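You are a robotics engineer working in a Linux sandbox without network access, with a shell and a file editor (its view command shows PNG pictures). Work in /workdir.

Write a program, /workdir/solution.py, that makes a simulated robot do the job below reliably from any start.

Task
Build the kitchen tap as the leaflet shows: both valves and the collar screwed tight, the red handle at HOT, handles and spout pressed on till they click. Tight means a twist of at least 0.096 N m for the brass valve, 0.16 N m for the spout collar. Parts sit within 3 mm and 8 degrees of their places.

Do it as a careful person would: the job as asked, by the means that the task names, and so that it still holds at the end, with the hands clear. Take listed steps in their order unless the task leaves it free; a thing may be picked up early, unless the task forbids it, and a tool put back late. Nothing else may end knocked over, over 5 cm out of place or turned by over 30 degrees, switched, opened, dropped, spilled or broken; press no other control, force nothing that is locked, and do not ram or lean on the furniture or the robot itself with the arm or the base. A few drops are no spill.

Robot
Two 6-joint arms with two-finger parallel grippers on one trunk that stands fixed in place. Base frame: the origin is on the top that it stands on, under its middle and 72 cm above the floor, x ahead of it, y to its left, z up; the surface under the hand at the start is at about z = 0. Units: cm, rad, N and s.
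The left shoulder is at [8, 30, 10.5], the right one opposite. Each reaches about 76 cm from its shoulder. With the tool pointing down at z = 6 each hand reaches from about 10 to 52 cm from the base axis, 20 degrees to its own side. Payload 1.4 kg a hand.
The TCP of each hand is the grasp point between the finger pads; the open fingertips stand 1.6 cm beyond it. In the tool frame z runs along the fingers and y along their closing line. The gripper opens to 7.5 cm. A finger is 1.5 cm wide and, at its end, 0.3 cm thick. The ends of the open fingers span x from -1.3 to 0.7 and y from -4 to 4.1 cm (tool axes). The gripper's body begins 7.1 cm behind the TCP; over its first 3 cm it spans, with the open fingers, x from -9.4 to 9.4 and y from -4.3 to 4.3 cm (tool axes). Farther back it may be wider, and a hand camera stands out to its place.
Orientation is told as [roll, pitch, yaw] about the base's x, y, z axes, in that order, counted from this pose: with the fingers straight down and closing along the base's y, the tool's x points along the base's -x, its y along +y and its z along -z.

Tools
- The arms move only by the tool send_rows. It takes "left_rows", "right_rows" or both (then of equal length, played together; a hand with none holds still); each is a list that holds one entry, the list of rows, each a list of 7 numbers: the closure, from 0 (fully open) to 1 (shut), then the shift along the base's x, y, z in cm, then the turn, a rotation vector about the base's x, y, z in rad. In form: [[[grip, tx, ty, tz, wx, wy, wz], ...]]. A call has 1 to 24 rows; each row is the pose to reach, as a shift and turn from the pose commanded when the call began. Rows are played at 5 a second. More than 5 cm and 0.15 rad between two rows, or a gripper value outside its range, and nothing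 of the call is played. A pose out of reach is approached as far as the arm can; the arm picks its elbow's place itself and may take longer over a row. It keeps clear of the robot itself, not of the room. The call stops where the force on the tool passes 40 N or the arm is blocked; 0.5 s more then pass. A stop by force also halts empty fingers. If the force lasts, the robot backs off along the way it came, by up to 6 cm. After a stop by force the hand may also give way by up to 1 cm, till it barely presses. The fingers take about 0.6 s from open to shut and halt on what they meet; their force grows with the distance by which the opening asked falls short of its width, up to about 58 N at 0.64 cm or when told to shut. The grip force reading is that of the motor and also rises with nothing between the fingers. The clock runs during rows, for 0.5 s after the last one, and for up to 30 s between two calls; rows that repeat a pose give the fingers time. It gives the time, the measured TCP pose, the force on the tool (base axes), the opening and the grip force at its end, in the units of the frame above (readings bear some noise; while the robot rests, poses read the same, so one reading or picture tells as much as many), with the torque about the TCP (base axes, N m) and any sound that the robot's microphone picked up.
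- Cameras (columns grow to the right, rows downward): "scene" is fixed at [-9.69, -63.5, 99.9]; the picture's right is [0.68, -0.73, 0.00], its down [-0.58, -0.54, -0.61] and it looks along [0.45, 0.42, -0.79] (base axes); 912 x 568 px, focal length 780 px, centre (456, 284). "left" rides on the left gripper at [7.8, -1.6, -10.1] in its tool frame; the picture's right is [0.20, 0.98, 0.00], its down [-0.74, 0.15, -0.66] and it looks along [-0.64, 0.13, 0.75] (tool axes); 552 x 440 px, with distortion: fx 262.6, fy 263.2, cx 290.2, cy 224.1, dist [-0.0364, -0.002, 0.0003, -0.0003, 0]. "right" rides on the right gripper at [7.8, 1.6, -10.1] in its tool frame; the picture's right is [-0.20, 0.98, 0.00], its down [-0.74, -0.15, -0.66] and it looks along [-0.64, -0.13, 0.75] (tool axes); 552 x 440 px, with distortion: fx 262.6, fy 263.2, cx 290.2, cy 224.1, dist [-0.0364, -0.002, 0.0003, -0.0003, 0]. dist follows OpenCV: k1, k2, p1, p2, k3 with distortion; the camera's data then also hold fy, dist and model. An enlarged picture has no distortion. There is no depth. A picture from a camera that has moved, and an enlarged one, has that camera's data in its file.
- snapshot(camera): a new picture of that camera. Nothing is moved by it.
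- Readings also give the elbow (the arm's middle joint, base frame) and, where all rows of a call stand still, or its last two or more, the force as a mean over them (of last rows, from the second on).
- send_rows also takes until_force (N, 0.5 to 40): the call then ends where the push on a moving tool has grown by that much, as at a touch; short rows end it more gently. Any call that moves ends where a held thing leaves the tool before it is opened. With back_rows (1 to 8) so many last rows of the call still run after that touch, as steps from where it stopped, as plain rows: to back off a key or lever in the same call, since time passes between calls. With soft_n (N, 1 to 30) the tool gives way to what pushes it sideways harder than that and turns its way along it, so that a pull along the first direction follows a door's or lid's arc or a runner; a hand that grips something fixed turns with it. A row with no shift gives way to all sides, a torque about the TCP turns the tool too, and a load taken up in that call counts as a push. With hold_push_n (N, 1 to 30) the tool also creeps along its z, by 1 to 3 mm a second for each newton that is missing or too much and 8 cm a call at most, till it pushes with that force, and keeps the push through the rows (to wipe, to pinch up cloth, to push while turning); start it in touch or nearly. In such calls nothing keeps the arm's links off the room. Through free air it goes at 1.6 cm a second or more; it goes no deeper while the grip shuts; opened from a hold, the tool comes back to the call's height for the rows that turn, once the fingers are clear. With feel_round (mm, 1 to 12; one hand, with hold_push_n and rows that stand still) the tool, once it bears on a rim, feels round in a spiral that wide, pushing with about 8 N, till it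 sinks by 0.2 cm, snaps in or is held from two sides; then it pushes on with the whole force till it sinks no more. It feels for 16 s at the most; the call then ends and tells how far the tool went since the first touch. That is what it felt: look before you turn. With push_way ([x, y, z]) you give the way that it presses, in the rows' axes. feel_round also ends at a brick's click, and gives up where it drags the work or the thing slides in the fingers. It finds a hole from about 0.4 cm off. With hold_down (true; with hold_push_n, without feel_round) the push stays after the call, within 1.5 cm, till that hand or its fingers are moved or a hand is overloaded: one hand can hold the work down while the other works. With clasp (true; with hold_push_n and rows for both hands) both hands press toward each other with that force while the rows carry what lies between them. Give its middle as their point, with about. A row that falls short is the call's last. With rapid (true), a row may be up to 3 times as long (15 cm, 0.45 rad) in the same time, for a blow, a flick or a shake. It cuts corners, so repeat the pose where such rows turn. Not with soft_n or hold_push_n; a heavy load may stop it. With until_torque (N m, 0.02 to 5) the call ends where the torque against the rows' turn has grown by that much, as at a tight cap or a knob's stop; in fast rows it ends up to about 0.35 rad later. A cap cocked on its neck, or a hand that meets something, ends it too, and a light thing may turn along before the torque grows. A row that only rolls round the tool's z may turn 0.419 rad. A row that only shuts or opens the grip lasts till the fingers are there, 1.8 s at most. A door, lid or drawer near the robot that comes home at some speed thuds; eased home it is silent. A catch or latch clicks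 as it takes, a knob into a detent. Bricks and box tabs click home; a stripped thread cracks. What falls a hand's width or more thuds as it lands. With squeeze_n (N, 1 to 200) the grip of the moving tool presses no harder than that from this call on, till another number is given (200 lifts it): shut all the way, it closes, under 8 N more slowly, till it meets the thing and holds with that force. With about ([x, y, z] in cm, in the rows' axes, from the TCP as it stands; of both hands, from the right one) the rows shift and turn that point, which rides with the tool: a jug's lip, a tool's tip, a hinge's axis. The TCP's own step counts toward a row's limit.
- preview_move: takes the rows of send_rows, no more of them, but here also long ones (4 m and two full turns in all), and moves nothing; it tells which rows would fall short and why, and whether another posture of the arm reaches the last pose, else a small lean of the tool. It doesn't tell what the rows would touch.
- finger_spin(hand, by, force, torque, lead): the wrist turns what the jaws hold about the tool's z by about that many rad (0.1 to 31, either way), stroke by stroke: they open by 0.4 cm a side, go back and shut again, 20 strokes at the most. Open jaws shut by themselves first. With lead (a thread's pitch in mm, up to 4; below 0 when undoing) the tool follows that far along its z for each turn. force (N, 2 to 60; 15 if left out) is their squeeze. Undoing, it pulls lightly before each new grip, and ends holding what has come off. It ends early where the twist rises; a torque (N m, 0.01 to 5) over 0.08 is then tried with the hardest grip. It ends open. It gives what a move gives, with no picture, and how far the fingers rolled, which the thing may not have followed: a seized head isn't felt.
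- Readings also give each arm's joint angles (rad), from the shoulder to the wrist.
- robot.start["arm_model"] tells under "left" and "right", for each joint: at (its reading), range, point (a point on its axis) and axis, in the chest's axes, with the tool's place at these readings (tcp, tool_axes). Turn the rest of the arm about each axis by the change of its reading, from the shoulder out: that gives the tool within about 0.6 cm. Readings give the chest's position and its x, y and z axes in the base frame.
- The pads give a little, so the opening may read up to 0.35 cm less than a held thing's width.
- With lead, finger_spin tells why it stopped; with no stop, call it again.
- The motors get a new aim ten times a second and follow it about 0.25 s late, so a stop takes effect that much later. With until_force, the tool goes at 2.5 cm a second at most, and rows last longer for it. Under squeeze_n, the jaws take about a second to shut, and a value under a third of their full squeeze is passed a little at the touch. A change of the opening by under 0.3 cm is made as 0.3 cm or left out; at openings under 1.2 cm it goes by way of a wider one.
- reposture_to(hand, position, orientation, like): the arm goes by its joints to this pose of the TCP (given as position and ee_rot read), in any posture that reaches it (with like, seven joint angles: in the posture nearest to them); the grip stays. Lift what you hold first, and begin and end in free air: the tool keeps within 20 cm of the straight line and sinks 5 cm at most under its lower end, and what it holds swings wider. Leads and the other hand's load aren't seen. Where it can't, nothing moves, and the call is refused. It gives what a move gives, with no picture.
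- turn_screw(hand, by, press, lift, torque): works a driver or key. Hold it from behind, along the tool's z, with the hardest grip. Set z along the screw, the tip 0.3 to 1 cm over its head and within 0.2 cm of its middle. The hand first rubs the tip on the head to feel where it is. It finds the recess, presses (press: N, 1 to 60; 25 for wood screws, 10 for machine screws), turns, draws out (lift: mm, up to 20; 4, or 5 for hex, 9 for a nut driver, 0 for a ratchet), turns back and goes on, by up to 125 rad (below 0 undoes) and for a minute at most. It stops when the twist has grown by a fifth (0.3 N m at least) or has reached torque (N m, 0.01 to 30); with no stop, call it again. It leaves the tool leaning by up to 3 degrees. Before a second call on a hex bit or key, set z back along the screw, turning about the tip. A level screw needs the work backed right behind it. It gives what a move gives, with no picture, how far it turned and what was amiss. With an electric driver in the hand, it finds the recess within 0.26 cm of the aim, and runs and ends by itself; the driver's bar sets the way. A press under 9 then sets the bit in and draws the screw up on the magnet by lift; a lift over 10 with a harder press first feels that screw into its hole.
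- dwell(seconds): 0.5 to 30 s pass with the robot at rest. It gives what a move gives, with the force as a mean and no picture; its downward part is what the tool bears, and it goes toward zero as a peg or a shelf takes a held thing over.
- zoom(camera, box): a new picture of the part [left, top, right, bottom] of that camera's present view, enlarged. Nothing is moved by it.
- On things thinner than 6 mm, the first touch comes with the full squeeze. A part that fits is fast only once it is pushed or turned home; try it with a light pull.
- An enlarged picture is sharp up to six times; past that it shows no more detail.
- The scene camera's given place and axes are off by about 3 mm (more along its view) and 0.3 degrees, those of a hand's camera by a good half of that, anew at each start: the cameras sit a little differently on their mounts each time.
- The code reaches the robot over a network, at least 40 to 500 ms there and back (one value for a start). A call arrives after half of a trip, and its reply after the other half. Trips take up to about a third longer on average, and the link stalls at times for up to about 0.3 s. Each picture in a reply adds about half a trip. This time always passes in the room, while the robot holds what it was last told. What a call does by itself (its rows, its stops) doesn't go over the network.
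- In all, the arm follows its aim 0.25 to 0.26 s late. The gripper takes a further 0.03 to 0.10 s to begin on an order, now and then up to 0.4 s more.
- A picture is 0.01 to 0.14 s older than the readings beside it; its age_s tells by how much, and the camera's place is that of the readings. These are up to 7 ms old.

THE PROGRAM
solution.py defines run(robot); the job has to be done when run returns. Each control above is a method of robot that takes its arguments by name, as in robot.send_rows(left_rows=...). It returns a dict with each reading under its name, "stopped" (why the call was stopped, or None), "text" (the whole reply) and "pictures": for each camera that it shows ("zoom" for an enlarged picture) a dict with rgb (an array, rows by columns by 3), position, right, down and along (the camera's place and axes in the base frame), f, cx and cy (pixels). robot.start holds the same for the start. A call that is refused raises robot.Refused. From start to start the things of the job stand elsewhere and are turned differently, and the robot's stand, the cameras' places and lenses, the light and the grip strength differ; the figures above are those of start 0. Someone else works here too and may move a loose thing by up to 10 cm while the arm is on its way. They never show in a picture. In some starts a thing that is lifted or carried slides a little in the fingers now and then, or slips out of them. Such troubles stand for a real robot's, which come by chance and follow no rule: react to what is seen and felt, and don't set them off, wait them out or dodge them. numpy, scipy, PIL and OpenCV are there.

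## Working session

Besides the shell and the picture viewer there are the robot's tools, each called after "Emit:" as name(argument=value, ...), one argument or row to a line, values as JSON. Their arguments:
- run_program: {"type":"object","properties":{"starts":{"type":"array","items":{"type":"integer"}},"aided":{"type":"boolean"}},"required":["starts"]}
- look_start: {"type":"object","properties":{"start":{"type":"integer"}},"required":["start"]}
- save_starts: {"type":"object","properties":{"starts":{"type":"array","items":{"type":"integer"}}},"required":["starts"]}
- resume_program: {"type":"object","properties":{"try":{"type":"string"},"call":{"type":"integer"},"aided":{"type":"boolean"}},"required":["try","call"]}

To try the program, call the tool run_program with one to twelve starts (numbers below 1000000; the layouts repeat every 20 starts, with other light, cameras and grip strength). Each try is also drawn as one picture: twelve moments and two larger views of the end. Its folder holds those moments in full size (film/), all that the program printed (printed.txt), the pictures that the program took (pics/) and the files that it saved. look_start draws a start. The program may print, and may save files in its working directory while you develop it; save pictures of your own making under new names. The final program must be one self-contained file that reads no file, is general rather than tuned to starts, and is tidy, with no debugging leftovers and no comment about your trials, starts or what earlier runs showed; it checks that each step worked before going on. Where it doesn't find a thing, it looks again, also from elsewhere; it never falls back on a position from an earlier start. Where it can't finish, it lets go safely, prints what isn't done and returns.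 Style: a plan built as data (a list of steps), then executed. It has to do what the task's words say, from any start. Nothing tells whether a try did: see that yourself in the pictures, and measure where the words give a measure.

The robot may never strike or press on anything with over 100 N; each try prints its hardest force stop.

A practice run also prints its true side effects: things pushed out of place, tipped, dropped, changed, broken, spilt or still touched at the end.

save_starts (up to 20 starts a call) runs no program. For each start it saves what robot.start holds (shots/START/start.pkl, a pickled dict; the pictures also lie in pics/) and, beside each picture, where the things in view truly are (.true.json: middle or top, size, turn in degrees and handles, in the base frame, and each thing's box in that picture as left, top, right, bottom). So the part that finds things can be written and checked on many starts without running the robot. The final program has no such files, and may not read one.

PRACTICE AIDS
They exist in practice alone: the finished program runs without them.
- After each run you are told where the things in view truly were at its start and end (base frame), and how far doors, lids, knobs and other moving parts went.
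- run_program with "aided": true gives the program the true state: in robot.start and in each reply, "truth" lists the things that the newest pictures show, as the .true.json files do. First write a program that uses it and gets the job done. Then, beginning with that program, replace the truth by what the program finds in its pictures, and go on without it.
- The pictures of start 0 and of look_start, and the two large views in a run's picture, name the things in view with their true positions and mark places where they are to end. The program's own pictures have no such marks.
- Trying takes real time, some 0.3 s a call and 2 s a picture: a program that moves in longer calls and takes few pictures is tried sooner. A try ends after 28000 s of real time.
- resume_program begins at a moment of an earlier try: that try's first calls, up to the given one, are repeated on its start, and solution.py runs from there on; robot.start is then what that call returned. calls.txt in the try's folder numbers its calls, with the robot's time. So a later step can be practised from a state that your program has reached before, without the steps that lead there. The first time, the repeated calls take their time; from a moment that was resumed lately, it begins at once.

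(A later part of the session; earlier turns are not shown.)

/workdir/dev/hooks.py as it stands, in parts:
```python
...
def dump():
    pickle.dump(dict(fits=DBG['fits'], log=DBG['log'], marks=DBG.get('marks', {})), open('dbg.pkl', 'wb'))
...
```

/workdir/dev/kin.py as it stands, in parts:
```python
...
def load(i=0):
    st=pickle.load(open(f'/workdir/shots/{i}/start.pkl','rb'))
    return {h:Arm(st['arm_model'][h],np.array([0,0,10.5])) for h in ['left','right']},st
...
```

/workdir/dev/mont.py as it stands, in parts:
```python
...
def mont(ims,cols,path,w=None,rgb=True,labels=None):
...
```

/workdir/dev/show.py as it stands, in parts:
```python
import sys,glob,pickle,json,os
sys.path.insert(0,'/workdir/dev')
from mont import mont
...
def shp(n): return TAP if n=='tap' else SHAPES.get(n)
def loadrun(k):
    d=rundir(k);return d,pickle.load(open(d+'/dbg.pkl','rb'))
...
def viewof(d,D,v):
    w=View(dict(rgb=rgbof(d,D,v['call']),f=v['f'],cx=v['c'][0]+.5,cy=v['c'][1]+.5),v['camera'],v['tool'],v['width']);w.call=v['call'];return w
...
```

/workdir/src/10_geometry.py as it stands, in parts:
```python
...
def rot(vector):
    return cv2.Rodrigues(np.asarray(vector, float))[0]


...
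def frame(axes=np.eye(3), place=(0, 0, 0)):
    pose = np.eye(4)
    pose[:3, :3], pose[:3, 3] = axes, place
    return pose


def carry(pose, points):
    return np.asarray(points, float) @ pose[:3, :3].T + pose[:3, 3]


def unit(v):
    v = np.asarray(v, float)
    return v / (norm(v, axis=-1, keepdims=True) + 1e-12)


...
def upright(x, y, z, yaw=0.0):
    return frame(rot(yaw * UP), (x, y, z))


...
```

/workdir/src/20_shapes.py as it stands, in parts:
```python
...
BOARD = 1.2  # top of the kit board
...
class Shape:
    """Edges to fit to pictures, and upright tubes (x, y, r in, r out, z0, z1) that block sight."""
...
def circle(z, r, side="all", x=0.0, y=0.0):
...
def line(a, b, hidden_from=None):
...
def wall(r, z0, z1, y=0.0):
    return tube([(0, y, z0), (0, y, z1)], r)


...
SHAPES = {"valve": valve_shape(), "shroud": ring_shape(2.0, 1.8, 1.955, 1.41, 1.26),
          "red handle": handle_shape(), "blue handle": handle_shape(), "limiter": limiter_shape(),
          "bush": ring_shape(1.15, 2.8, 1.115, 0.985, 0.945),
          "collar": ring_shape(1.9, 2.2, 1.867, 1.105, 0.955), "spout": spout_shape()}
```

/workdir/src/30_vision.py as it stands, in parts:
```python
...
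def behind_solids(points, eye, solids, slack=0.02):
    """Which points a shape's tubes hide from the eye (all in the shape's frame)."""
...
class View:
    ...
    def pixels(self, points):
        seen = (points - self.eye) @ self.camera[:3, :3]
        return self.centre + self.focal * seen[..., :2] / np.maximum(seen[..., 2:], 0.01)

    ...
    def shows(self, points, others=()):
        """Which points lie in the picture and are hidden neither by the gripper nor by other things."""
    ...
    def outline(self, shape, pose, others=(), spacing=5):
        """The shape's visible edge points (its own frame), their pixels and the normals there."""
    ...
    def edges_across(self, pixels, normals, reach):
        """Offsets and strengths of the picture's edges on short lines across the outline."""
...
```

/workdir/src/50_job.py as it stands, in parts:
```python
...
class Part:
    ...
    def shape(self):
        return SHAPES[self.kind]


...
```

View /workdir/start0/pics/000_scene.png

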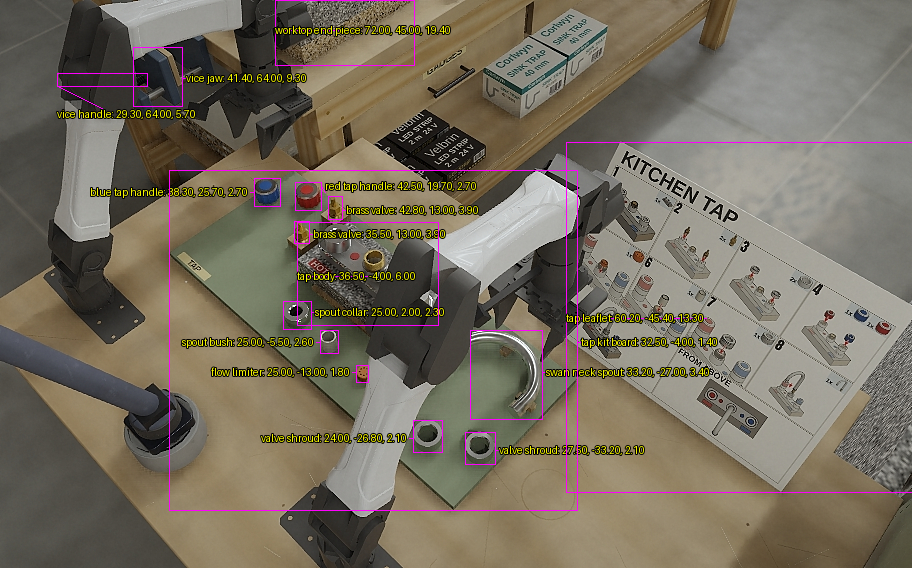

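```bash
cd /workdir && cat dev/ba.py dev/fit0.py | head -180; cat start0/pics/000_scene.true.json 2>/dev/null | head -5; ls start0/pics shots/0 shots/0/pics; python3 -c "
import json,glob
for f in glob.glob('shots/0/**/*scene*.true.json',recursive=True):
    d=json.load(open(f))
    for t in (d['things'] if isinstance(d,dict) else d): print({k:v for k,v in t.items() if k!='box'})
"
```

```text
from fit0 import *
from scipy.optimize import least_squares
def measure(v,M,T,s):
    P,u,t,I=samples(v,M,T)
    n,d,g=profiles(v,u,t,int(3*s)+2);pos,st=peaks(d,g)
    w=st*np.exp(-.5*(pos/s)**2);k=w.argmax(1);a=np.arange(len(k));ok=w[a,k]>.1
    return (u+pos[a,k][:,None]*n)[ok],I[ok],P[ok],n[ok]
def resid(v,M,T,u,I,P0,n):
    Ti=inv(T);eye=app(Ti,v.T[:3,3]);D=np.c_[(u-v.c)/v.f,np.ones(len(u))]@(Ti[:3,:3]@v.T[:3,:3]).T
    P=np.zeros_like(P0)
    for k in np.unique(I):
        e=M['edges'][k];m=I==k;p=P0[m]
        if e[0]=='circle':
            d=p[:,:2]-[e[1],e[2]];d/=np.linalg.norm(d,axis=1,keepdims=True)
            P[m]=np.c_[[e[1],e[2]]+e[4]*d,np.full(len(p),e[3])]
        elif e[0]=='line':
            A,B=np.array(e[1],float),np.array(e[2],float);t=(B-A)/np.linalg.norm(B-A);P[m]=A+((p-A)@t)[:,None]*t
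        else:
            d=p[:,:2]-[e[1],e[2]];d/=np.linalg.norm(d,axis=1,keepdims=True)
            P[m]=np.c_[[e[1],e[2]]+e[3]*d,p[:,2]]
    return ((v.px(app(T,P))-u)*n).sum(1)
def bundle(groups,Ts,make,D,free,sigs=(4,3,2,1.5,1,1)):
    D=dict(D);Ts=[T.copy() for T in Ts]
    for s in sigs:
        M=make(D);obs=[[measure(v,M,T,s*(1 if v.f>400 else .6)) for v in g] for g,T in zip(groups,Ts)]
        for it in range(3):
            n=len(free);H=np.eye(n+6*len(Ts))*np.r_[np.full(n,25.),np.full(6*len(Ts),1.)];b=np.zeros(len(H));M=make(D);Ms=[make({**D,k:D[k]+1e-3}) for k in free];allr=[]
            for j,(g,T) in enumerate(zip(groups,Ts)):
                for v,o in zip(g,obs[j]):
                    if len(o[0])==0: continue
                    r=resid(v,M,T,*o);J=[(resid(v,m,T,*o)-r)/1e-3 for m in Ms]
                    for a in range(6):
                        x=np.zeros(6);x[a]=1e-4;J.append((resid(v,M,T@frame(rv(x[:3]),x[3:]),*o)-r)/1e-4)
                    J=np.array(J).T;w=1/(1+(r/(.5*s))**2);ix=np.r_[0:n,n+6*j:n+6*j+6]
                    H[np.ix_(ix,ix)]+=J.T@(J*w[:,None]);b[ix]-=J.T@(w*r);allr.append(r)
            x=np.linalg.solve(H,b)
            for a,k in enumerate(free): D[k]+=x[a]
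            Ts=[T@frame(rv(x[n+6*j:n+6*j+3]),x[n+6*j+3:n+6*j+6]) for j,T in enumerate(Ts)]
    print('median res',np.median(np.abs(np.concatenate(allr))))
    return D,Ts
import numpy as np, cv2
from scipy.spatial.transform import Rotation as Rot
def rv(w): return Rot.from_rotvec(w).as_matrix()
def frame(R,p):
    T=np.eye(4);T[:3,:3]=R;T[:3,3]=p;return T
def app(T,P): return np.asarray(P,float)@T[:3,:3].T+T[:3,3]
inv=np.linalg.inv
class View:
    def __init__(s,p):
        s.T=frame(np.array([p['right'],p['down'],p['along']]).T,p['position'])
        u,_,vt=np.linalg.svd(s.T[:3,:3]);s.T[:3,:3]=u@vt
        s.f=p['f'];s.c=np.array([p['cx'],p['cy']])-.5;s.rgb=p['rgb'];s.Ti=inv(s.T)
        s.img=cv2.GaussianBlur(s.rgb.astype(np.float32),(0,0),.8)
    def px(s,P):
        C=app(s.Ti,P);return s.c+s.f*C[...,:2]/np.maximum(C[...,2:],.5)
def hidden(P,eye,solids,eps=.02):
    out=np.zeros(len(P),bool);D=eye-P
    dz=np.where(np.abs(D[:,2])<1e-6,1e-6,D[:,2])
    for x,y,ri,ro,z0,z1 in solids:
        a=(z0+eps-P[:,2])/dz;b=(z1-eps-P[:,2])/dz
        t0=np.clip(np.minimum(a,b),0,1);t1=np.clip(np.maximum(a,b),0,1)
        Q=P[:,:2]-[x,y];E=D[:,:2]
        tm=np.clip(-(Q*E).sum(1)/((E*E).sum(1)+1e-9),t0,t1)
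        d=lambda t:np.linalg.norm(Q+t[:,None]*E,axis=1)
        out|=(t1>t0)&(d(tm)<ro-eps)&(np.maximum(d(t0),d(t1))>ri+eps)
    return out
def outline(model,eye,ds):
    P,T,I=[],[],[]
    for k,e in enumerate(model['edges']):
        if e[0]=='circle':
            _,x,y,z,r,side=e
            a=np.arange(0,2*np.pi,min(ds/r,.3));c,s=np.cos(a),np.sin(a)
            p=np.c_[x+r*c,y+r*s,z+0*a];t=np.c_[-s,c,0*a]
            near=((eye[:2]-p[:,:2])*np.c_[c,s]).sum(1)>0
            keep=near if side=='near' else ~near if side=='far' else near|True
            p,t=p[keep],t[keep]
        elif e[0]=='line':
            A,B=np.array(e[1],float),np.array(e[2],float);L=np.linalg.norm(B-A);n=max(2,int(L/ds))
            p=A+((np.arange(n)+.5)/n)[:,None]*(B-A);t=np.tile((B-A)/L,(n,1))
            if len(e)>3 and (eye-A)@np.array(e[3])>0: continue
        else:
            _,x,y,r,z0,z1=e
            v=eye[:2]-[x,y];d=np.linalg.norm(v)
            if d<r*1.3: continue
            n=max(2,int((z1-z0)/ds));z=z0+(np.arange(n)+.5)/n*(z1-z0)
            a=np.repeat(np.arctan2(v[1],v[0])+np.array([1,-1])*np.arccos(r/d),n)
            p=np.c_[x+r*np.cos(a),y+r*np.sin(a),np.tile(z,2)];t=np.tile([0,0,1.],(2*n,1))
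        P.append(p);T.append(t);I.append(np.full(len(p),k))
    P,T,I=np.vstack(P),np.vstack(T),np.concatenate(I)
    ok=~hidden(P,eye,model['solids'])
    return P[ok],T[ok],I[ok]
def samples(view,model,T,spacing=5):
    eye=app(inv(T),view.T[:3,3])
    ds=spacing*np.linalg.norm(eye-model['mid'])/view.f
    P,Tg,I=outline(model,eye,ds)
    u=view.px(app(T,P));t=view.px(app(T,P+.01*Tg))-u;t/=np.linalg.norm(t,axis=1,keepdims=True)+1e-12
    H,W=view.rgb.shape[:2]
    ok=(u[:,0]>3)&(u[:,0]<W-4)&(u[:,1]>3)&(u[:,1]<H-4)
    return P[ok],u[ok],t[ok],I[ok]
def profiles(view,u,t,L):
    n=np.c_[-t[:,1],t[:,0]];d=np.arange(-L-1,L+2.)
    acc=0
    for o in (-2,0,2):
        m=(u[:,None]+d[None,:,None]*n[:,None]+o*t[:,None]).astype(np.float32)
        acc=acc+cv2.remap(view.img,m[...,0],m[...,1],cv2.INTER_LINEAR,borderMode=cv2.BORDER_REPLICATE)/3
    g=np.linalg.norm(acc[:,2:]-acc[:,:-2],axis=2)/2
    return n,d[1:-1],g
def peaks(d,g):
    a,b,c=g[:,:-2],g[:,1:-1],g[:,2:]
    pk=(b>a)&(b>=c)
    pos=d[1:-1]+np.where(pk,.5*(a-c)/np.minimum(a-2*b+c,-1e-6),0)
    return pos,np.where(pk,b*b/(b*b+25),0)
def refine(views,model,T0,T=None,sig=(6,4,2.5,1.5,1,.8),prior=(.06,.7),ret=False):
    T=T0.copy() if T is None else T.copy()
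    c=views[0].T[:3,3]
    for s in sig:
        data=[]
        for v in views:
            P,u,t,I=samples(v,model,T)
            if len(P)==0: continue
            n,d,g=profiles(v,u,t,int(3*s)+2);pos,st=peaks(d,g);data.append((v,P,u,n,pos,st,I))
        for it in range(4):
            Hs=np.diag([prior[0]**-2]*3+[prior[1]**-2]*3)
            D=T@inv(T0);x=np.r_[Rot.from_matrix(D[:3,:3]).as_rotvec(),app(D,c)-c];b=-Hs@x;out=[]
            for v,P,u,n,pos,st,I in data:
                W=app(T,P);C=app(v.Ti,W);cur=((v.px(W)-u)*n).sum(1)
                r=pos-cur[:,None];w=st*np.exp(-.5*(r/s)**2);tot=w.sum(1);w/=(tot+.15)[:,None]
                ws=w.sum(1);res=(w*r).sum(1)/(ws+1e-9)
                G=(np.c_[n,-(n*C[:,:2]).sum(1)/C[:,2]]*v.f/C[:,2:])@v.T[:3,:3].T
                J=np.c_[np.cross(W-c,G),G];k=ws/(s*s*4)
                Hs+=J.T@(J*k[:,None]);b+=J.T@(k*res);out.append((res,ws,I,tot))
            dx=np.linalg.solve(Hs,b);R=rv(dx[:3]);T=frame(R,c-R@c+dx[3:])@T
    score=np.mean(np.minimum(np.concatenate([o[3] for o in out]),1))
    return (T,score,out) if ret else (T,score)
def search(view,model,T,L=40,top=4):
    P,u,t,I=samples(view,model,T);n=np.c_[-t[:,1],t[:,0]]
    n,d,g=profiles(view,u,t,int(L*1.5));g=g*g/(g*g+64)
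    g=cv2.GaussianBlur(g.astype(np.float32),(0,0),sigmaX=1.5,sigmaY=.01)
    gx=cv2.Sobel(view.img,-1,1,0)/8;gy=cv2.Sobel(view.img,-1,0,1)/8
    maps=[]
    for a in np.arange(8)*np.pi/8:
        m=((gx*np.cos(a)+gy*np.sin(a))**2).sum(2);o=((-gx*np.sin(a)+gy*np.cos(a))**2).sum(2)
        m=np.maximum(m-3*o,0);m=m/(m+25);m=cv2.GaussianBlur(m,(0,0),2)
        maps.append(np.pad(m,L+1))
    k=np.round(np.arctan2(n[:,1],n[:,0])/(np.pi/8)).astype(int)%8
    acc=np.zeros((2*L+1,2*L+1),np.float32)
    for (x,y),j in zip(np.round(u).astype(int),k): acc+=maps[j][y+1:y+2*L+2,x+1:x+2*L+2]
    pk=np.argwhere(acc==cv2.dilate(acc,np.ones((7,7))));pk=pk[np.argsort(-acc[pk[:,0],pk[:,1]])][:top]
    out=[];c=view.T[:3,3];m=u.mean(0)
    ray=lambda q:view.T[:3,:3]@(np.r_[(q-view.c)/view.f,1]/np.linalg.norm(np.r_[(q-view.c)/view.f,1]))
    for y,x in pk:
        R=rv(np.cross(ray(m),ray(m+[x-L,y-L])));out.append(frame(R,c-R@c)@T)
    return out
def draw(view,model,T,im=None,k=1):
    im=cv2.resize(view.rgb,None,fx=k,fy=k,interpolation=cv2.INTER_CUBIC) if im is None else im
    P,u,t,I=samples(view,model,T)
    for p in u: cv2.circle(im,tuple(np.round(((p+.5)*k-.5)*16).astype(int)),10,(0,255,0),-1,cv2.LINE_AA,4)
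    return im
D0=dict(slab=5.0,deck=7.2,boss=9.4,rb=2.0,rh=1.0,rc=1.12,ch=.12,sp=8.5,dot=4.7,rd=.75,hd=.07,nip=10.8,rn=1.44,rn1=1.33,rn0=1.2,cn=.13,lx0=-5.0,lx1=-3.5,ly0=6.5,ly1=10.5,rm=1.9,sx0=-6,sx1=5,sy=12.5,rbt=1.98)
def body(D=D0):
    globals().update({'_'+k:v for k,v in D.items()})
    E=[];S=[]
    for s in (1,-1):
        y=s*_sp
        E+=[('circle',0,y,_boss,_rbt,'all'),('circle',0,y,_boss,_rc,'all'),('circle',0,y,_boss-_ch,_rh,'all'),('cyl',0,y,_rb,_deck+.1,_boss-.1)]
        E+=[('circle',0,s*_dot,_deck,_rd,'near'),('circle',0,s*_dot,_deck+_hd,_rd,'far')]
        q=[(_lx0,s*_ly0,_slab),(_lx1,s*_ly0,_slab),(_lx1,s*_ly1,_slab),(_lx0,s*_ly1,_slab)]
        E+=[('line',q[i],q[(i+1)%4]) for i in range(4)]
        E+=[('line',(_sx0,s*_sy,_slab),(_sx1,s*_sy,_slab),(0,s,0))]
        S+=[(0,y,_rc,_rb-.03,_deck,_boss)]
    E+=[('line',(_sx1,-_sy,_slab),(_sx1,_sy,_slab),(1,0,0))]
    E+=[('circle',0,0,_nip,_rn,'far'),('circle',0,0,_nip,_rn1,'all'),('circle',0,0,_nip-_cn,_rn0,'all'),('cyl',0,0,_rm,_deck+.1,_boss-.1),('circle',0,0,_boss,_rm-.02,'all')]
    S+=[(0,0,1.2,_rm-.03,_deck,_boss),(0,0,_rn1,1.5,_boss,_nip-.06)]+[(0,y,0,2.7,_slab,_deck-.05) for y in np.linspace(-8.5,8.5,13)]
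    return dict(edges=E,solids=S,mid=np.array([0,0,8.]))
shots/0:
pics
start.pkl

shots/0/pics:
000_left.json
000_left.png
000_left.true.json
000_right.json
000_right.png
000_right.true.json
000_scene.json
000_scene.png
000_scene.true.json

start0/pics:
000_left.json
000_left.png
000_right.json
000_right.png
000_scene.json
000_scene.png
{'name': 'valve shroud', 'centre': [24.0, -26.8, 2.1], 'size': [4.0, 4.0, 1.8], 'yaw': -90.0, 'tilt': 0, 'foot_top_z': [1.2, 3.0]}
{'name': 'valve shroud', 'centre': [27.5, -33.2, 2.1], 'size': [4.0, 4.0, 1.8], 'yaw': -90.0, 'tilt': 0, 'foot_top_z': [1.2, 3.0]}
{'name': 'flow limiter', 'centre': [25.0, -13.0, 1.8], 'size': [2.2, 2.2, 1.2], 'yaw': -90.0, 'tilt': 0, 'foot_top_z': [1.2, 2.4]}
{'name': 'spout bush', 'centre': [25.0, -5.5, 2.6], 'size': [2.3, 2.3, 2.8], 'yaw': -90.0, 'tilt': 0, 'foot_top_z': [1.2, 4.0]}
{'name': 'brass valve', 'centre': [35.5, 13.0, 3.9], 'size': [2.4, 2.4, 5.4], 'yaw': -90.0, 'tilt': 0, 'foot_top_z': [1.2, 6.6]}
{'name': 'red tap handle', 'centre': [42.5, 19.7, 2.7], 'size': [4.1, 4.1, 3.0], 'yaw': -90.0, 'tilt': 0, 'foot_top_z': [1.2, 4.3]}
{'name': 'brass valve', 'centre': [42.8, 13.0, 3.9], 'size': [2.4, 2.4, 5.4], 'yaw': -90.0, 'tilt': 0, 'foot_top_z': [1.2, 6.6]}
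{'name': 'blue tap handle', 'centre': [38.3, 25.7, 2.7], 'size': [4.1, 4.1, 3.0], 'yaw': -90.0, 'tilt': 0, 'foot_top_z': [1.2, 4.3]}
{'name': 'spout collar', 'centre': [25.0, 2.0, 2.3], 'size': [3.8, 3.8, 2.2], 'yaw': -90.0, 'tilt': 0, 'foot_top_z': [1.2, 3.4]}
{'name': 'swan neck spout', 'centre': [33.2, -27.0, 3.4], 'size': [2.4, 15.3, 21.5], 'yaw': -125.0, 'tilt': 90, 'foot_top_z': [2.2, 4.6]}
{'name': 'tap leaflet', 'centre': [60.2, -45.4, 13.3], 'size': [42.0, 19.3, 26.5], 'yaw': -90.0, 'tilt': 0, 'foot_top_z': [0.0, 26.5]}
{'name': 'tap body', 'centre': [36.5, -4.0, 6.0], 'size': [25.0, 11.0, 9.6], 'yaw': -90.0, 'tilt': 0, 'foot_top_z': [1.2, 10.8]}
{'name': 'tap kit board', 'centre': [32.5, -4.0, 1.4], 'size': [64.0, 26.5, 2.8], 'yaw': -90.0, 'tilt': 0, 'foot_top_z': [0.0, 2.8]}
{'name': 'vice jaw', 'centre': [41.4, 64.0, 9.3], 'moves': 'slides', 'axis': [1.0, 0.0, 0.0], 'now': -0.2, 'shut_open': [-0.2, 5.5]}
{'name': 'worktop end piece', 'centre': [72.0, 45.0, 19.4], 'size': [30.0, 20.0, 10.8], 'yaw': 0.0, 'tilt': 0, 'foot_top_z': [14.0, 24.8]}
{'name': 'vice handle', 'centre': [29.3, 64.0, 5.7], 'handles': [[26.7, 64.0, 10.5]], 'moves': 'turns', 'axis': [1.0, 0.0, 0.0], 'pivot': [30.0, 64.0, 5.7], 'now': 0.0, 'shut_open': [0.0, 4900.0]}
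```

```bash
cd /workdir && cat > tmp/t.py <<'E'
import sys; sys.path.insert(0,'dev')
from show import *
for r in ['009','010','011','012','013']:
    try: d,D=loadrun(r)
    except Exception as e: print(r,e); continue
    print(r,[(f['views'][0]['call'],round(f['score'],2)) for f in D['fits'] if f['shape']=='tap'])
for r in ['005_start5','006_start7']:
    L=pickle.load(open(f'runs/{r}/log.pkl','rb')); print(type(L),len(L)); 
    x=L[0] if isinstance(L,list) else L
    print(type(x), x.keys() if isinstance(x,dict) else [type(a) for a in x])
L=pickle.load(open('runs/004_start2/views.pkl','rb')); print(type(L),len(L))
E
python3 tmp/t.py; cat dev/mont.py; ls runs/005_start5/pics | wc -l; nproc
```

```text
009 [(3, 0.58), (17, 0.66), (22, 0.65), (25, 0.65), (38, 0.63)]
010 []
011 [(7, 0.62), (19, 0.53), (28, 0.53), (36, 0.49), (53, 0.56), (150, 0.53), (163, 0.55), (166, 0.55), (169, 0.55), (184, 0.55)]
012 [Errno 2] No such file or directory: '/workdir/runs/012_start5/dbg.pkl'
013 [(297, 0.58), (300, 0.58), (308, 0.56), (349, 0.59), (353, 0.61), (356, 0.58), (401, 0.52), (405, 0.51), (408, 0.52), (423, 0.51), (453, 0.51), (478, 0.49), (482, 0.49), (487, 0.47), (508, 0.55), (538, 0.5), (564, 0.5), (567, 0.5), (571, 0.5), (602, 0.53), (606, 0.48), (610, 0.48), (642, 0.48), (645, 0.49), (653, 0.48)]
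<class 'list'> 130
<class 'dict'> dict_keys(['tag', 'h', 'p', 'R', 'g', 'r', 'pic'])
<class 'list'> 61
<class 'dict'> dict_keys(['tag', 'h', 'p', 'R', 'g', 'r'])
<class 'dict'> 12
import cv2,numpy as np
def mont(ims,cols,path,w=None,rgb=True,labels=None):
    ims=[cv2.cvtColor(i,cv2.COLOR_RGB2BGR) if rgb else i.copy() for i in ims]
    if w: ims=[cv2.resize(i,(w,int(i.shape[0]*w/i.shape[1])),interpolation=cv2.INTER_AREA if w<i.shape[1] else cv2.INTER_CUBIC) for i in ims]
    H=max(i.shape[0] for i in ims);W=max(i.shape[1] for i in ims)
    rows=(len(ims)+cols-1)//cols
    out=np.zeros((rows*H,cols*W,3),np.uint8)
    for k,i in enumerate(ims):
        if labels: cv2.putText(i,str(labels[k]),(4,16),cv2.FONT_HERSHEY_SIMPLEX,.55,(0,255,255),1,cv2.LINE_AA)
        out[k//cols*H:k//cols*H+i.shape[0],k%cols*W:k%cols*W+i.shape[1]]=i
    cv2.imwrite(path,out)
46
2
```

```bash
cd /workdir && python3 dev/show.py 013 567 606 645 356 k=1.15 cols=2 && python3 -c "
import cv2;print(cv2.imread('tmp/a.png').shape)"
```

```text
(1018, 1270, 3)
```

View /workdir/tmp/a.png

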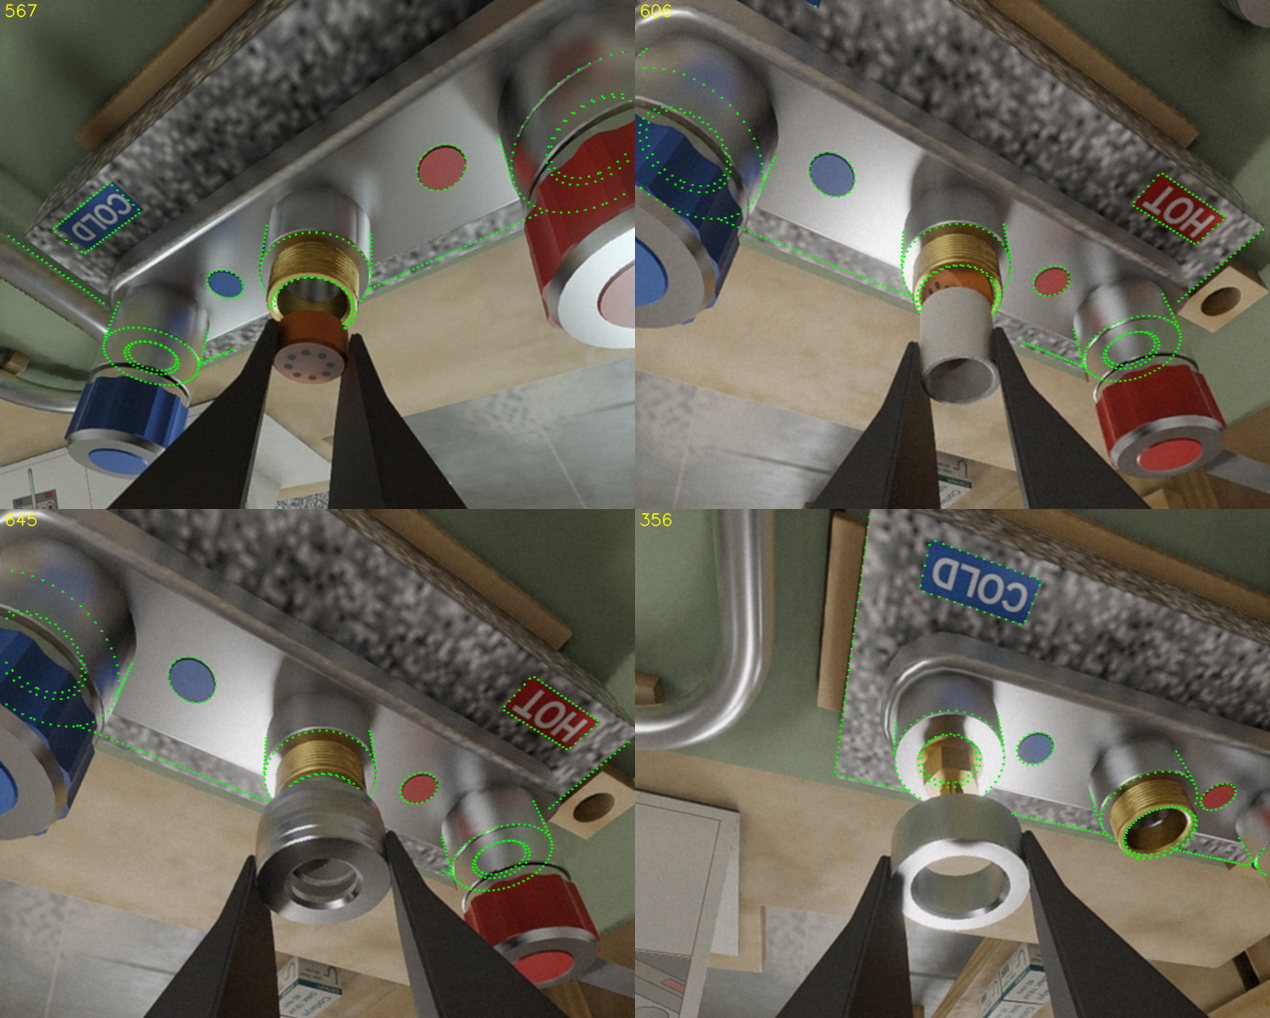

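```bash
cd /workdir && cat > dev/ba2.py <<'E'
import sys; sys.path.insert(0,'/workdir/dev')
from show import *
def edge_pts(shape,eye,step): return [e(eye,step) for e in shape.edges]
def measure(v,shape,T,others,s):
    eye=carry(inv(T),v.eye);step=5*norm(eye-shape.middle)/v.focal;out=[]
    for k,(P,W) in enumerate(edge_pts(shape,eye,step)):
        if not len(P): continue
        keep=np.where(~behind_solids(P,eye,shape.solids)&v.shows(carry(T,P),others))[0]
        if not len(keep): continue
        u=v.pixels(carry(T,P[keep]));t=unit(v.pixels(carry(T,P[keep]+.01*W[keep]))-u);n=t[:,::-1]*(-1,1)
        pos,st=v.edges_across(u,n,int(3*s)+3);w=st*np.exp(-.5*(pos/s)**2);j=w.argmax(1);a=np.arange(len(j));ok=w[a,j]>.1
        out.append((k,len(keep),P[keep][ok],(u+pos[a,j][:,None]*n)[ok],n[ok]))
    return eye,step,out
def moved(shape,eye,step,obs):
    "points of a changed shape nearest to the measured ones"
    R=[]
    for k,_,P,u,n in obs:
        if not len(P): continue
        Q,W=shape.edges[k](eye,step/3)
        if not len(Q): R.append(P);continue
        j=norm(P[:,None]-Q[None],axis=2).argmin(1);R.append(Q[j]+W[j]*((P-Q[j])*W[j]).sum(1,keepdims=True))
    return np.vstack(R)
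def bundle(items,D,free,sigs=(3,2,1.5,1,1),prior=.3):
    "items: dict(v,T,make,others)"
    D=dict(D);D0=dict(D)
    for s in sigs:
        n=len(free);H=np.eye(n)/prior**2;b=-H@np.array([D[k]-D0[k] for k in free]);back=[];allr=[];cache={}
        for it in items:
            v,T=it['v'],it['T'];mk=it['make']
            if mk not in cache: cache[mk]=(mk(D),[mk({**D,k:D[k]+2e-3}) for k in free])
            M,Ms=cache[mk]
            eye,step,obs=measure(v,M,T,it['others'],s*(1 if v.focal>400 else .7));it['obs']=obs
            u=np.vstack([o[3] for o in obs]);nn=np.vstack([o[4] for o in obs]);P0=np.vstack([o[2] for o in obs])
            res=lambda P,T:((v.pixels(carry(T,P))-u)*nn).sum(1)
            r=res(P0,T);it['r']=r;rb=res(moved(M,eye,step,obs),T)
            J=np.array([(res(moved(m,eye,step,obs),T)-rb)/2e-3 for m in Ms]).T.reshape(len(r),n);J[np.abs(J)>200]=0
            K=np.array([(res(P0,T@frame(rot(x[:3]),x[3:]))-r)/1e-4 for x in np.eye(6)*1e-4]).T
            w=1/(1+(r/(.5*s))**2);A=K.T@(K*w[:,None])+np.eye(6)*1;B=K.T@(J*w[:,None]);c=-K.T@(w*r);Ai=inv(A)
            H+=J.T@(J*w[:,None])-B.T@Ai@B;b+=-J.T@(w*r)-B.T@Ai@c;back.append((Ai,B,c));allr.append(r)
        x=np.linalg.solve(H,b) if n else np.zeros(0)
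        for a,k in enumerate(free): D[k]+=x[a]
        for it,(Ai,B,c) in zip(items,back):
            y=Ai@(c-B@x);it['T']=it['T']@frame(rot(y[:3]),y[3:])
        print('s',s,'median',np.median(np.abs(np.concatenate(allr))).round(3),flush=True)
    sd=np.sqrt(np.diag(inv(H))) if n else []
    print(' '.join(f'{k}={D[k]:.3f}({e:.3f})' for k,e in zip(free,sd)))
    return D
E
cat > tmp/t.py <<'E'
import sys; sys.path.insert(0,'dev')
from ba2 import *
D0=dict(slab=5.0,lab=5.0,deck=7.0,dtop=7.065,boss=9.4,mboss=9.4,nip=10.8,rn=1.39,rn1=1.35,rn0=1.25,cn=.1,rm=1.875,rmw=1.9,rbt=1.965,rb=2.0,rc=1.12,rh=1.0,ch=.12,lx0=-5.03,lx1=-3.53,ly0=6.5,ly1=10.5,dot=4.7,rd=.745,sx=5,sy=12.5,sp=8.5)
def tap(D):
    g=type('G',(),D)
    edges=[line((g.sx,-12.5,g.slab),(g.sx,12.5,g.slab),hidden_from=(1,0,0)),circle(g.nip,g.rn,'far'),circle(g.nip,g.rn1),circle(g.nip-g.cn,g.rn0),circle(g.mboss,g.rm),wall(g.rmw,7.3,9.3)]
    solids=[(0,0,1.2,1.87,g.deck,g.mboss),(0,0,1.35,1.5,g.mboss,g.nip-.06)]
    solids+=[(0,y,0,2.7,g.slab,g.deck-.05) for y in np.linspace(-8.5,8.5,13)]
    solids+=[(x,y,0,2.0,BOARD,g.slab-.05) for x in (-4,-.5,3) for y in np.linspace(-10.5,10.5,9)]
    for s in (1,-1):
        y=s*g.sp
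        label=[(g.lx0,s*g.ly0,g.lab),(g.lx1,s*g.ly0,g.lab),(g.lx1,s*g.ly1,g.lab),(g.lx0,s*g.ly1,g.lab)]
        edges+=[line(a,b) for a,b in zip(label,label[1:]+label[:1])]
        edges+=[circle(g.boss,g.rbt,y=y),circle(g.boss,g.rc,y=y),circle(g.boss-g.ch,g.rh,y=y),wall(g.rb,7.3,9.3,y=y),circle(g.deck,g.rd,'near',y=s*g.dot),circle(g.dtop,g.rd,'far',y=s*g.dot),line((-6,s*g.sy,g.slab),(5,s*g.sy,g.slab),hidden_from=(0,s,0))]
        solids.append((0,y,1.12,1.97,g.deck,g.boss))
    return Shape(edges,solids,(0,0,8))
TAPW=upright(36.5,-4,0)
items=[]
def onit(f):
    return [(n,inv(f['guess'])@p) for n,p in f['others']]
for r in ['009','011','013']:
    d,D=loadrun(r)
    for f in D['fits']:
        if f['shape']!='tap': continue
        v=viewof(d,D,f['views'][0]);c=v.call
        blockers=[(shp(a),b) for a,b in f['others']]
        # built parts block sight
        built=[]
        if r=='011' and c>140 or r=='013': built.append(('valve',-8.5,7.4))
        if r=='013': built.append(('valve',8.5,7.4))
        if r=='013' and c>320: built.append(('shroud',8.5,9.4))
        if r=='013' and c>370: built.append(('shroud',-8.5,9.4))
        if r=='013' and c>440: built.append(('red handle',8.5,11.25))
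        if r=='013' and c>520: built.append(('blue handle',-8.5,11.25))
        if r=='013' and c>590: built.append(('bush',0,9.0))
        items.append(dict(v=v,T=f['pose'],make=tap,others=blockers+[(SHAPES[k],f['pose']@upright(0,y,z)) for k,y,z in built],name=(r,c)))
if __name__=='__main__':
    free=[k for k in D0 if k not in ('nip','sp')]
    D=bundle(items,D0,free)
    pickle.dump((D,[it['T'] for it in items]),open('tmp/ba.pkl','wb'))
    import collections
    st=collections.defaultdict(list)
    for it in items:
        i=0
        for k,n,P,u,_ in it['obs']:
            st[k].append((n,it['r'][i:i+len(P)]));i+=len(P)
    for k in sorted(st):
        r=np.concatenate([x[1] for x in st[k]]);n=sum(x[0] for x in st[k]);print(k,n,round(len(r)/n,2),np.median(np.abs(r)).round(2),end=' | ')
E
time python3 tmp/t.py
```

```text
s 3 median 0.684
s 2 median 0.498
s 1.5 median 0.436
s 1 median 0.364
s 1 median 0.346
slab=4.973(0.013) lab=4.970(0.010) deck=7.098(0.008) dtop=7.117(0.008) boss=9.471(0.005) mboss=9.345(0.005) rn=1.360(0.003) rn1=1.351(0.002) rn0=1.253(0.002) cn=0.086(0.004) rm=1.868(0.002) rmw=1.890(0.002) rbt=1.972(0.002) rb=1.994(0.002) rc=1.105(0.004) rh=1.001(0.005) ch=0.150(0.008) lx0=-4.964(0.005) lx1=-3.471(0.005) ly0=6.523(0.004) ly1=10.524(0.005) dot=4.709(0.002) rd=0.739(0.003) sx=5.113(0.012) sy=12.465(0.008)
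0 1807 0.79 0.53 | 1 481 0.84 0.36 | 2 998 0.84 0.61 | 3 923 0.93 0.43 | 4 1023 0.97 0.47 | 5 501 0.98 0.5 | 6 119 0.98 0.28 | 7 368 0.98 0.13 | 8 120 1.0 0.17 | 9 328 1.0 0.09 | 10 739 0.95 0.59 | 11 195 0.93 0.27 | 12 158 0.93 0.44 | 13 421 0.93 0.48 | 14 327 1.0 0.15 | 15 345 1.0 0.22 | 16 406 0.93 0.31 | 17 86 0.91 0.44 | 18 290 0.96 0.24 | 19 92 0.88 0.43 | 20 183 0.97 0.13 | 21 742 0.9 0.63 | 22 132 0.89 0.47 | 23 94 0.94 0.71 | 24 388 0.95 0.34 | 25 307 1.0 0.24 | 26 353 0.98 0.34 | 27 415 0.87 0.2 | 
real	0m32.390s
user	0m32.267s
sys	0m0.208s
```

```bash
cd /workdir && cat > tmp/t2.py <<'E'
import sys; sys.path.insert(0,'dev'); sys.path.insert(0,'tmp')
from t import *
D,Ts=pickle.load(open('tmp/ba.pkl','rb'))
ims=[]
def crop(name,y,z,R=3.0):
    i=[it['name'] for it in items].index(name);v=items[i]['v'];T=Ts[i]
    c=v.pixels(carry(T,[(0,y,z)]))[0];rad=R*v.focal/norm(carry(T,(0,y,z))-v.eye);k=200/rad
    M=np.array([[k,0,200-k*c[0]],[0,k,200-k*c[1]]])
    im=cv2.warpAffine(v.rgb,M,(400,400),flags=cv2.INTER_CUBIC)
    for u in v.outline(tap(D),T,items[i]['others'])[1]: cv2.circle(im,tuple(np.round((M@np.r_[u,1])*16).astype(int)),12,(0,255,0),-1,cv2.LINE_AA,4)
    ims.append(im)
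crop(('011',7),-8.5,9);crop(('011',28),-8.5,9);crop(('011',28),0,9.5);crop(('013',567),0,9.5);crop(('013',356),-8.5,9.5);crop(('013',356),0,9.5)
mont(ims,3,'tmp/a.png')
E
python3 tmp/t2.py
```

```text
(no output)
```

View /workdir/tmp/a.png

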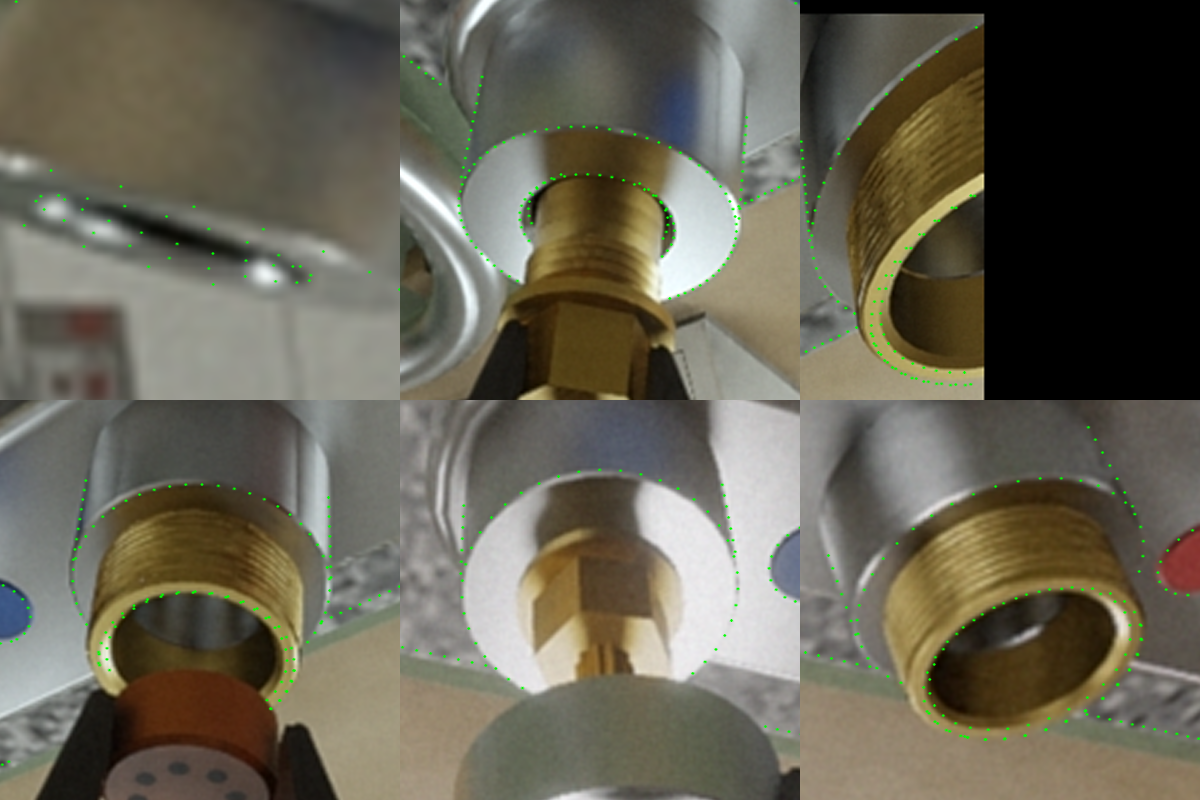

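```bash
cd /workdir && cat > tmp/t3.py <<'E'
import sys; sys.path.insert(0,'dev'); sys.path.insert(0,'tmp')
from t import *
D,Ts=pickle.load(open('tmp/ba.pkl','rb'))
ims=[]
def crop(name,y,z,R=2.2):
    i=[it['name'] for it in items].index(name);v=items[i]['v'];T=Ts[i]
    c=v.pixels(carry(T,[(0,y,z)]))[0];rad=R*v.focal/norm(carry(T,(0,y,z))-v.eye);k=200/rad
    M=np.array([[k,0,200-k*c[0]],[0,k,200-k*c[1]]])
    im=cv2.warpAffine(v.rgb,M,(400,400),flags=cv2.INTER_CUBIC)
    ims.append(im)
for n in [('013',567),('013',356),('013',300),('011',169),('013',508),('009',25)]: crop(n,0,10.2)
mont(ims,3,'tmp/a.png')
E
python3 tmp/t3.py
```

```text
(no output)
```

View /workdir/tmp/a.png

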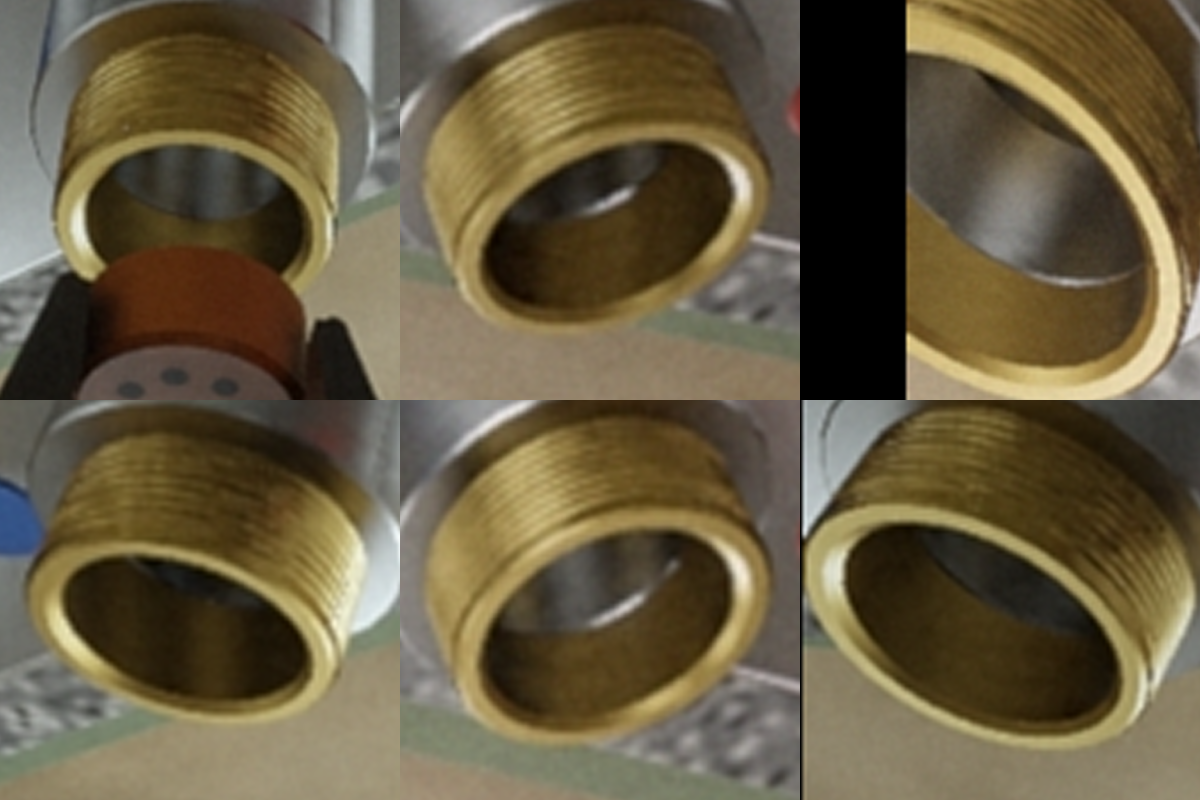

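```bash
cd /workdir && cat > tmp/t4.py <<'E'
import sys; sys.path.insert(0,'dev'); sys.path.insert(0,'tmp')
from t import *
D1,Ts=pickle.load(open('tmp/ba.pkl','rb'))
D0={k:v+(.16 if k in('slab','lab','deck','dtop','boss','mboss') else 0) for k,v in D1.items()}
for k in ('rn','rn1','rn0','cn'): D0.pop(k)
D0.update(rin=1.3,rbore=1.19,cn=.12,rout=1.47,c2=.03,rthr=1.5,zin=9.55,rlow=1.19,bfar=9.63,rfar=1.97,mfar=9.55,rmfar=1.87,sxf=5.1)
def tap2(D,built=()):
    g=type('G',(),D)
    edges=[line((g.sx,-12.5,g.slab),(g.sx,12.5,g.slab),hidden_from=(1,0,0)),circle(g.nip,g.rin,'near'),circle(g.nip-g.cn,g.rbore,'far'),circle(g.nip-g.c2,g.rout,'far'),circle(g.zin,g.rlow,'far'),wall(g.rthr,9.7,10.7),
      circle(g.mboss,g.rm,'near'),circle(g.mfar,g.rmfar,'far'),wall(g.rmw,7.3,9.3)]
    solids=[(0,0,1.25,1.85,g.deck,g.mboss-.02),(0,0,1.33,1.42,g.mboss,g.nip-.02)]
    solids+=[(0,y,0,2.7,g.slab,g.deck-.05) for y in np.linspace(-8.5,8.5,13)]
    solids+=[(x,y,0,2.0,BOARD,g.slab-.05) for x in (-4,-.5,3) for y in np.linspace(-10.5,10.5,9)]
    for s in (1,-1):
        y=s*g.sp
        label=[(g.lx0,s*g.ly0,g.lab),(g.lx1,s*g.ly0,g.lab),(g.lx1,s*g.ly1,g.lab),(g.lx0,s*g.ly1,g.lab)]
        edges+=[line(a,b) for a,b in zip(label,label[1:]+label[:1])]
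        edges+=[circle(g.boss,g.rbt,'near',y=y),circle(g.bfar,g.rfar,'far',y=y),circle(g.bfar,g.rc,y=y),circle(g.bfar-g.ch,g.rh,y=y),wall(g.rb,7.3,9.3,y=y),circle(g.deck,g.rd,'near',y=s*g.dot),circle(g.dtop,g.rd,'far',y=s*g.dot),line((-6,s*g.sy,g.slab),(5,s*g.sy,g.slab),hidden_from=(0,s,0))]
        solids.append((0,y,1.12,1.95,g.deck,g.boss-.02))
    return Shape(edges,solids,(0,0,8))
for it,T in zip(items,Ts): it['T']=T@upright(0,0,-.16);it['make']=tap2
def stats(items):
    import collections
    st=collections.defaultdict(list)
    for it in items:
        i=0
        for k,n,P,u,_ in it['obs']:
            st[k].append((n,it['r'][i:i+len(P)]));i+=len(P)
    for k in sorted(st):
        r=np.concatenate([x[1] for x in st[k]]);n=sum(x[0] for x in st[k]);print(k,n,round(len(r)/n,2),np.median(np.abs(r)).round(2),end=' | ')
def crops(D,lst,path='tmp/a.png'):
    ims=[]
    for name,y,z,R in lst:
        it=items[[it['name'] for it in items].index(name)];v=it['v'];T=it['T']
        c=v.pixels(carry(T,[(0,y,z)]))[0];rad=R*v.focal/norm(carry(T,(0,y,z))-v.eye);k=200/rad
        M=np.array([[k,0,200-k*c[0]],[0,k,200-k*c[1]]])
        im=cv2.warpAffine(v.rgb,M,(400,400),flags=cv2.INTER_CUBIC)
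        for u in v.outline(it['make'](D),T,it['others'])[1]: cv2.circle(im,tuple(np.round((M@np.r_[u,1])*16).astype(int)),12,(0,255,0),-1,cv2.LINE_AA,4)
        ims.append(im)
    mont(ims,3,path)
if __name__=='__main__':
    items[:]=[it for it in items if it['name'] not in (('011',7),('009',3))]
    free=[k for k in D0 if k not in ('nip','sp','sxf')]
    D=bundle(items,D0,free,prior=.15);stats(items)
    pickle.dump((D,{it['name']:it['T'] for it in items}),open('tmp/ba2.pkl','wb'))
    crops(D,[(n,0,10.2,2.3) for n in [('013',567),('013',356),('013',300),('011',169),('013',508),('009',25)]])
E
python3 tmp/t4.py
```

```text
s 3 median 0.517
s 2 median 0.457
s 1.5 median 0.418
s 1 median 0.36
s 1 median 0.339
slab=5.246(0.017) lab=5.249(0.013) deck=7.403(0.012) dtop=7.422(0.013) boss=9.780(0.013) mboss=9.623(0.013) rm=1.857(0.005) rmw=1.893(0.002) rbt=1.971(0.004) rb=1.991(0.002) rc=1.105(0.004) rh=1.005(0.005) ch=0.139(0.010) lx0=-4.952(0.005) lx1=-3.456(0.005) ly0=6.525(0.004) ly1=10.524(0.005) dot=4.711(0.002) rd=0.739(0.003) sx=5.144(0.013) sy=12.466(0.008) rin=1.226(0.007) rbore=1.160(0.005) cn=-0.107(0.014) rout=1.482(0.005) c2=-0.105(0.013) rthr=1.493(0.003) zin=9.594(0.019) rlow=1.210(0.012) bfar=9.782(0.012) rfar=1.979(0.004) mfar=9.594(0.017) rmfar=1.897(0.005)
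0 1828 0.78 0.44 | 1 477 0.86 1.02 | 2 401 0.72 0.35 | 3 520 0.94 0.78 | 4 366 0.8 0.6 | 5 230 0.99 0.38 | 6 659 0.98 0.41 | 7 398 0.92 0.43 | 8 482 0.98 0.29 | 9 114 0.99 0.28 | 10 349 1.0 0.14 | 11 116 1.0 0.2 | 12 316 1.0 0.09 | 13 459 0.96 0.54 | 14 251 0.92 0.51 | 15 152 0.95 0.24 | 16 133 0.93 0.61 | 17 404 0.93 0.49 | 18 318 1.0 0.11 | 19 339 1.0 0.17 | 20 402 0.93 0.34 | 21 85 0.94 0.36 | 22 282 1.0 0.22 | 23 87 0.83 0.45 | 24 175 1.0 0.13 | 25 520 0.85 0.71 | 26 217 0.97 0.37 | 27 101 0.92 0.51 | 28 97 0.91 0.8 | 29 388 0.93 0.34 | 30 311 0.99 0.19 | 31 350 0.99 0.35 | 32 404 0.91 0.21 | 
```

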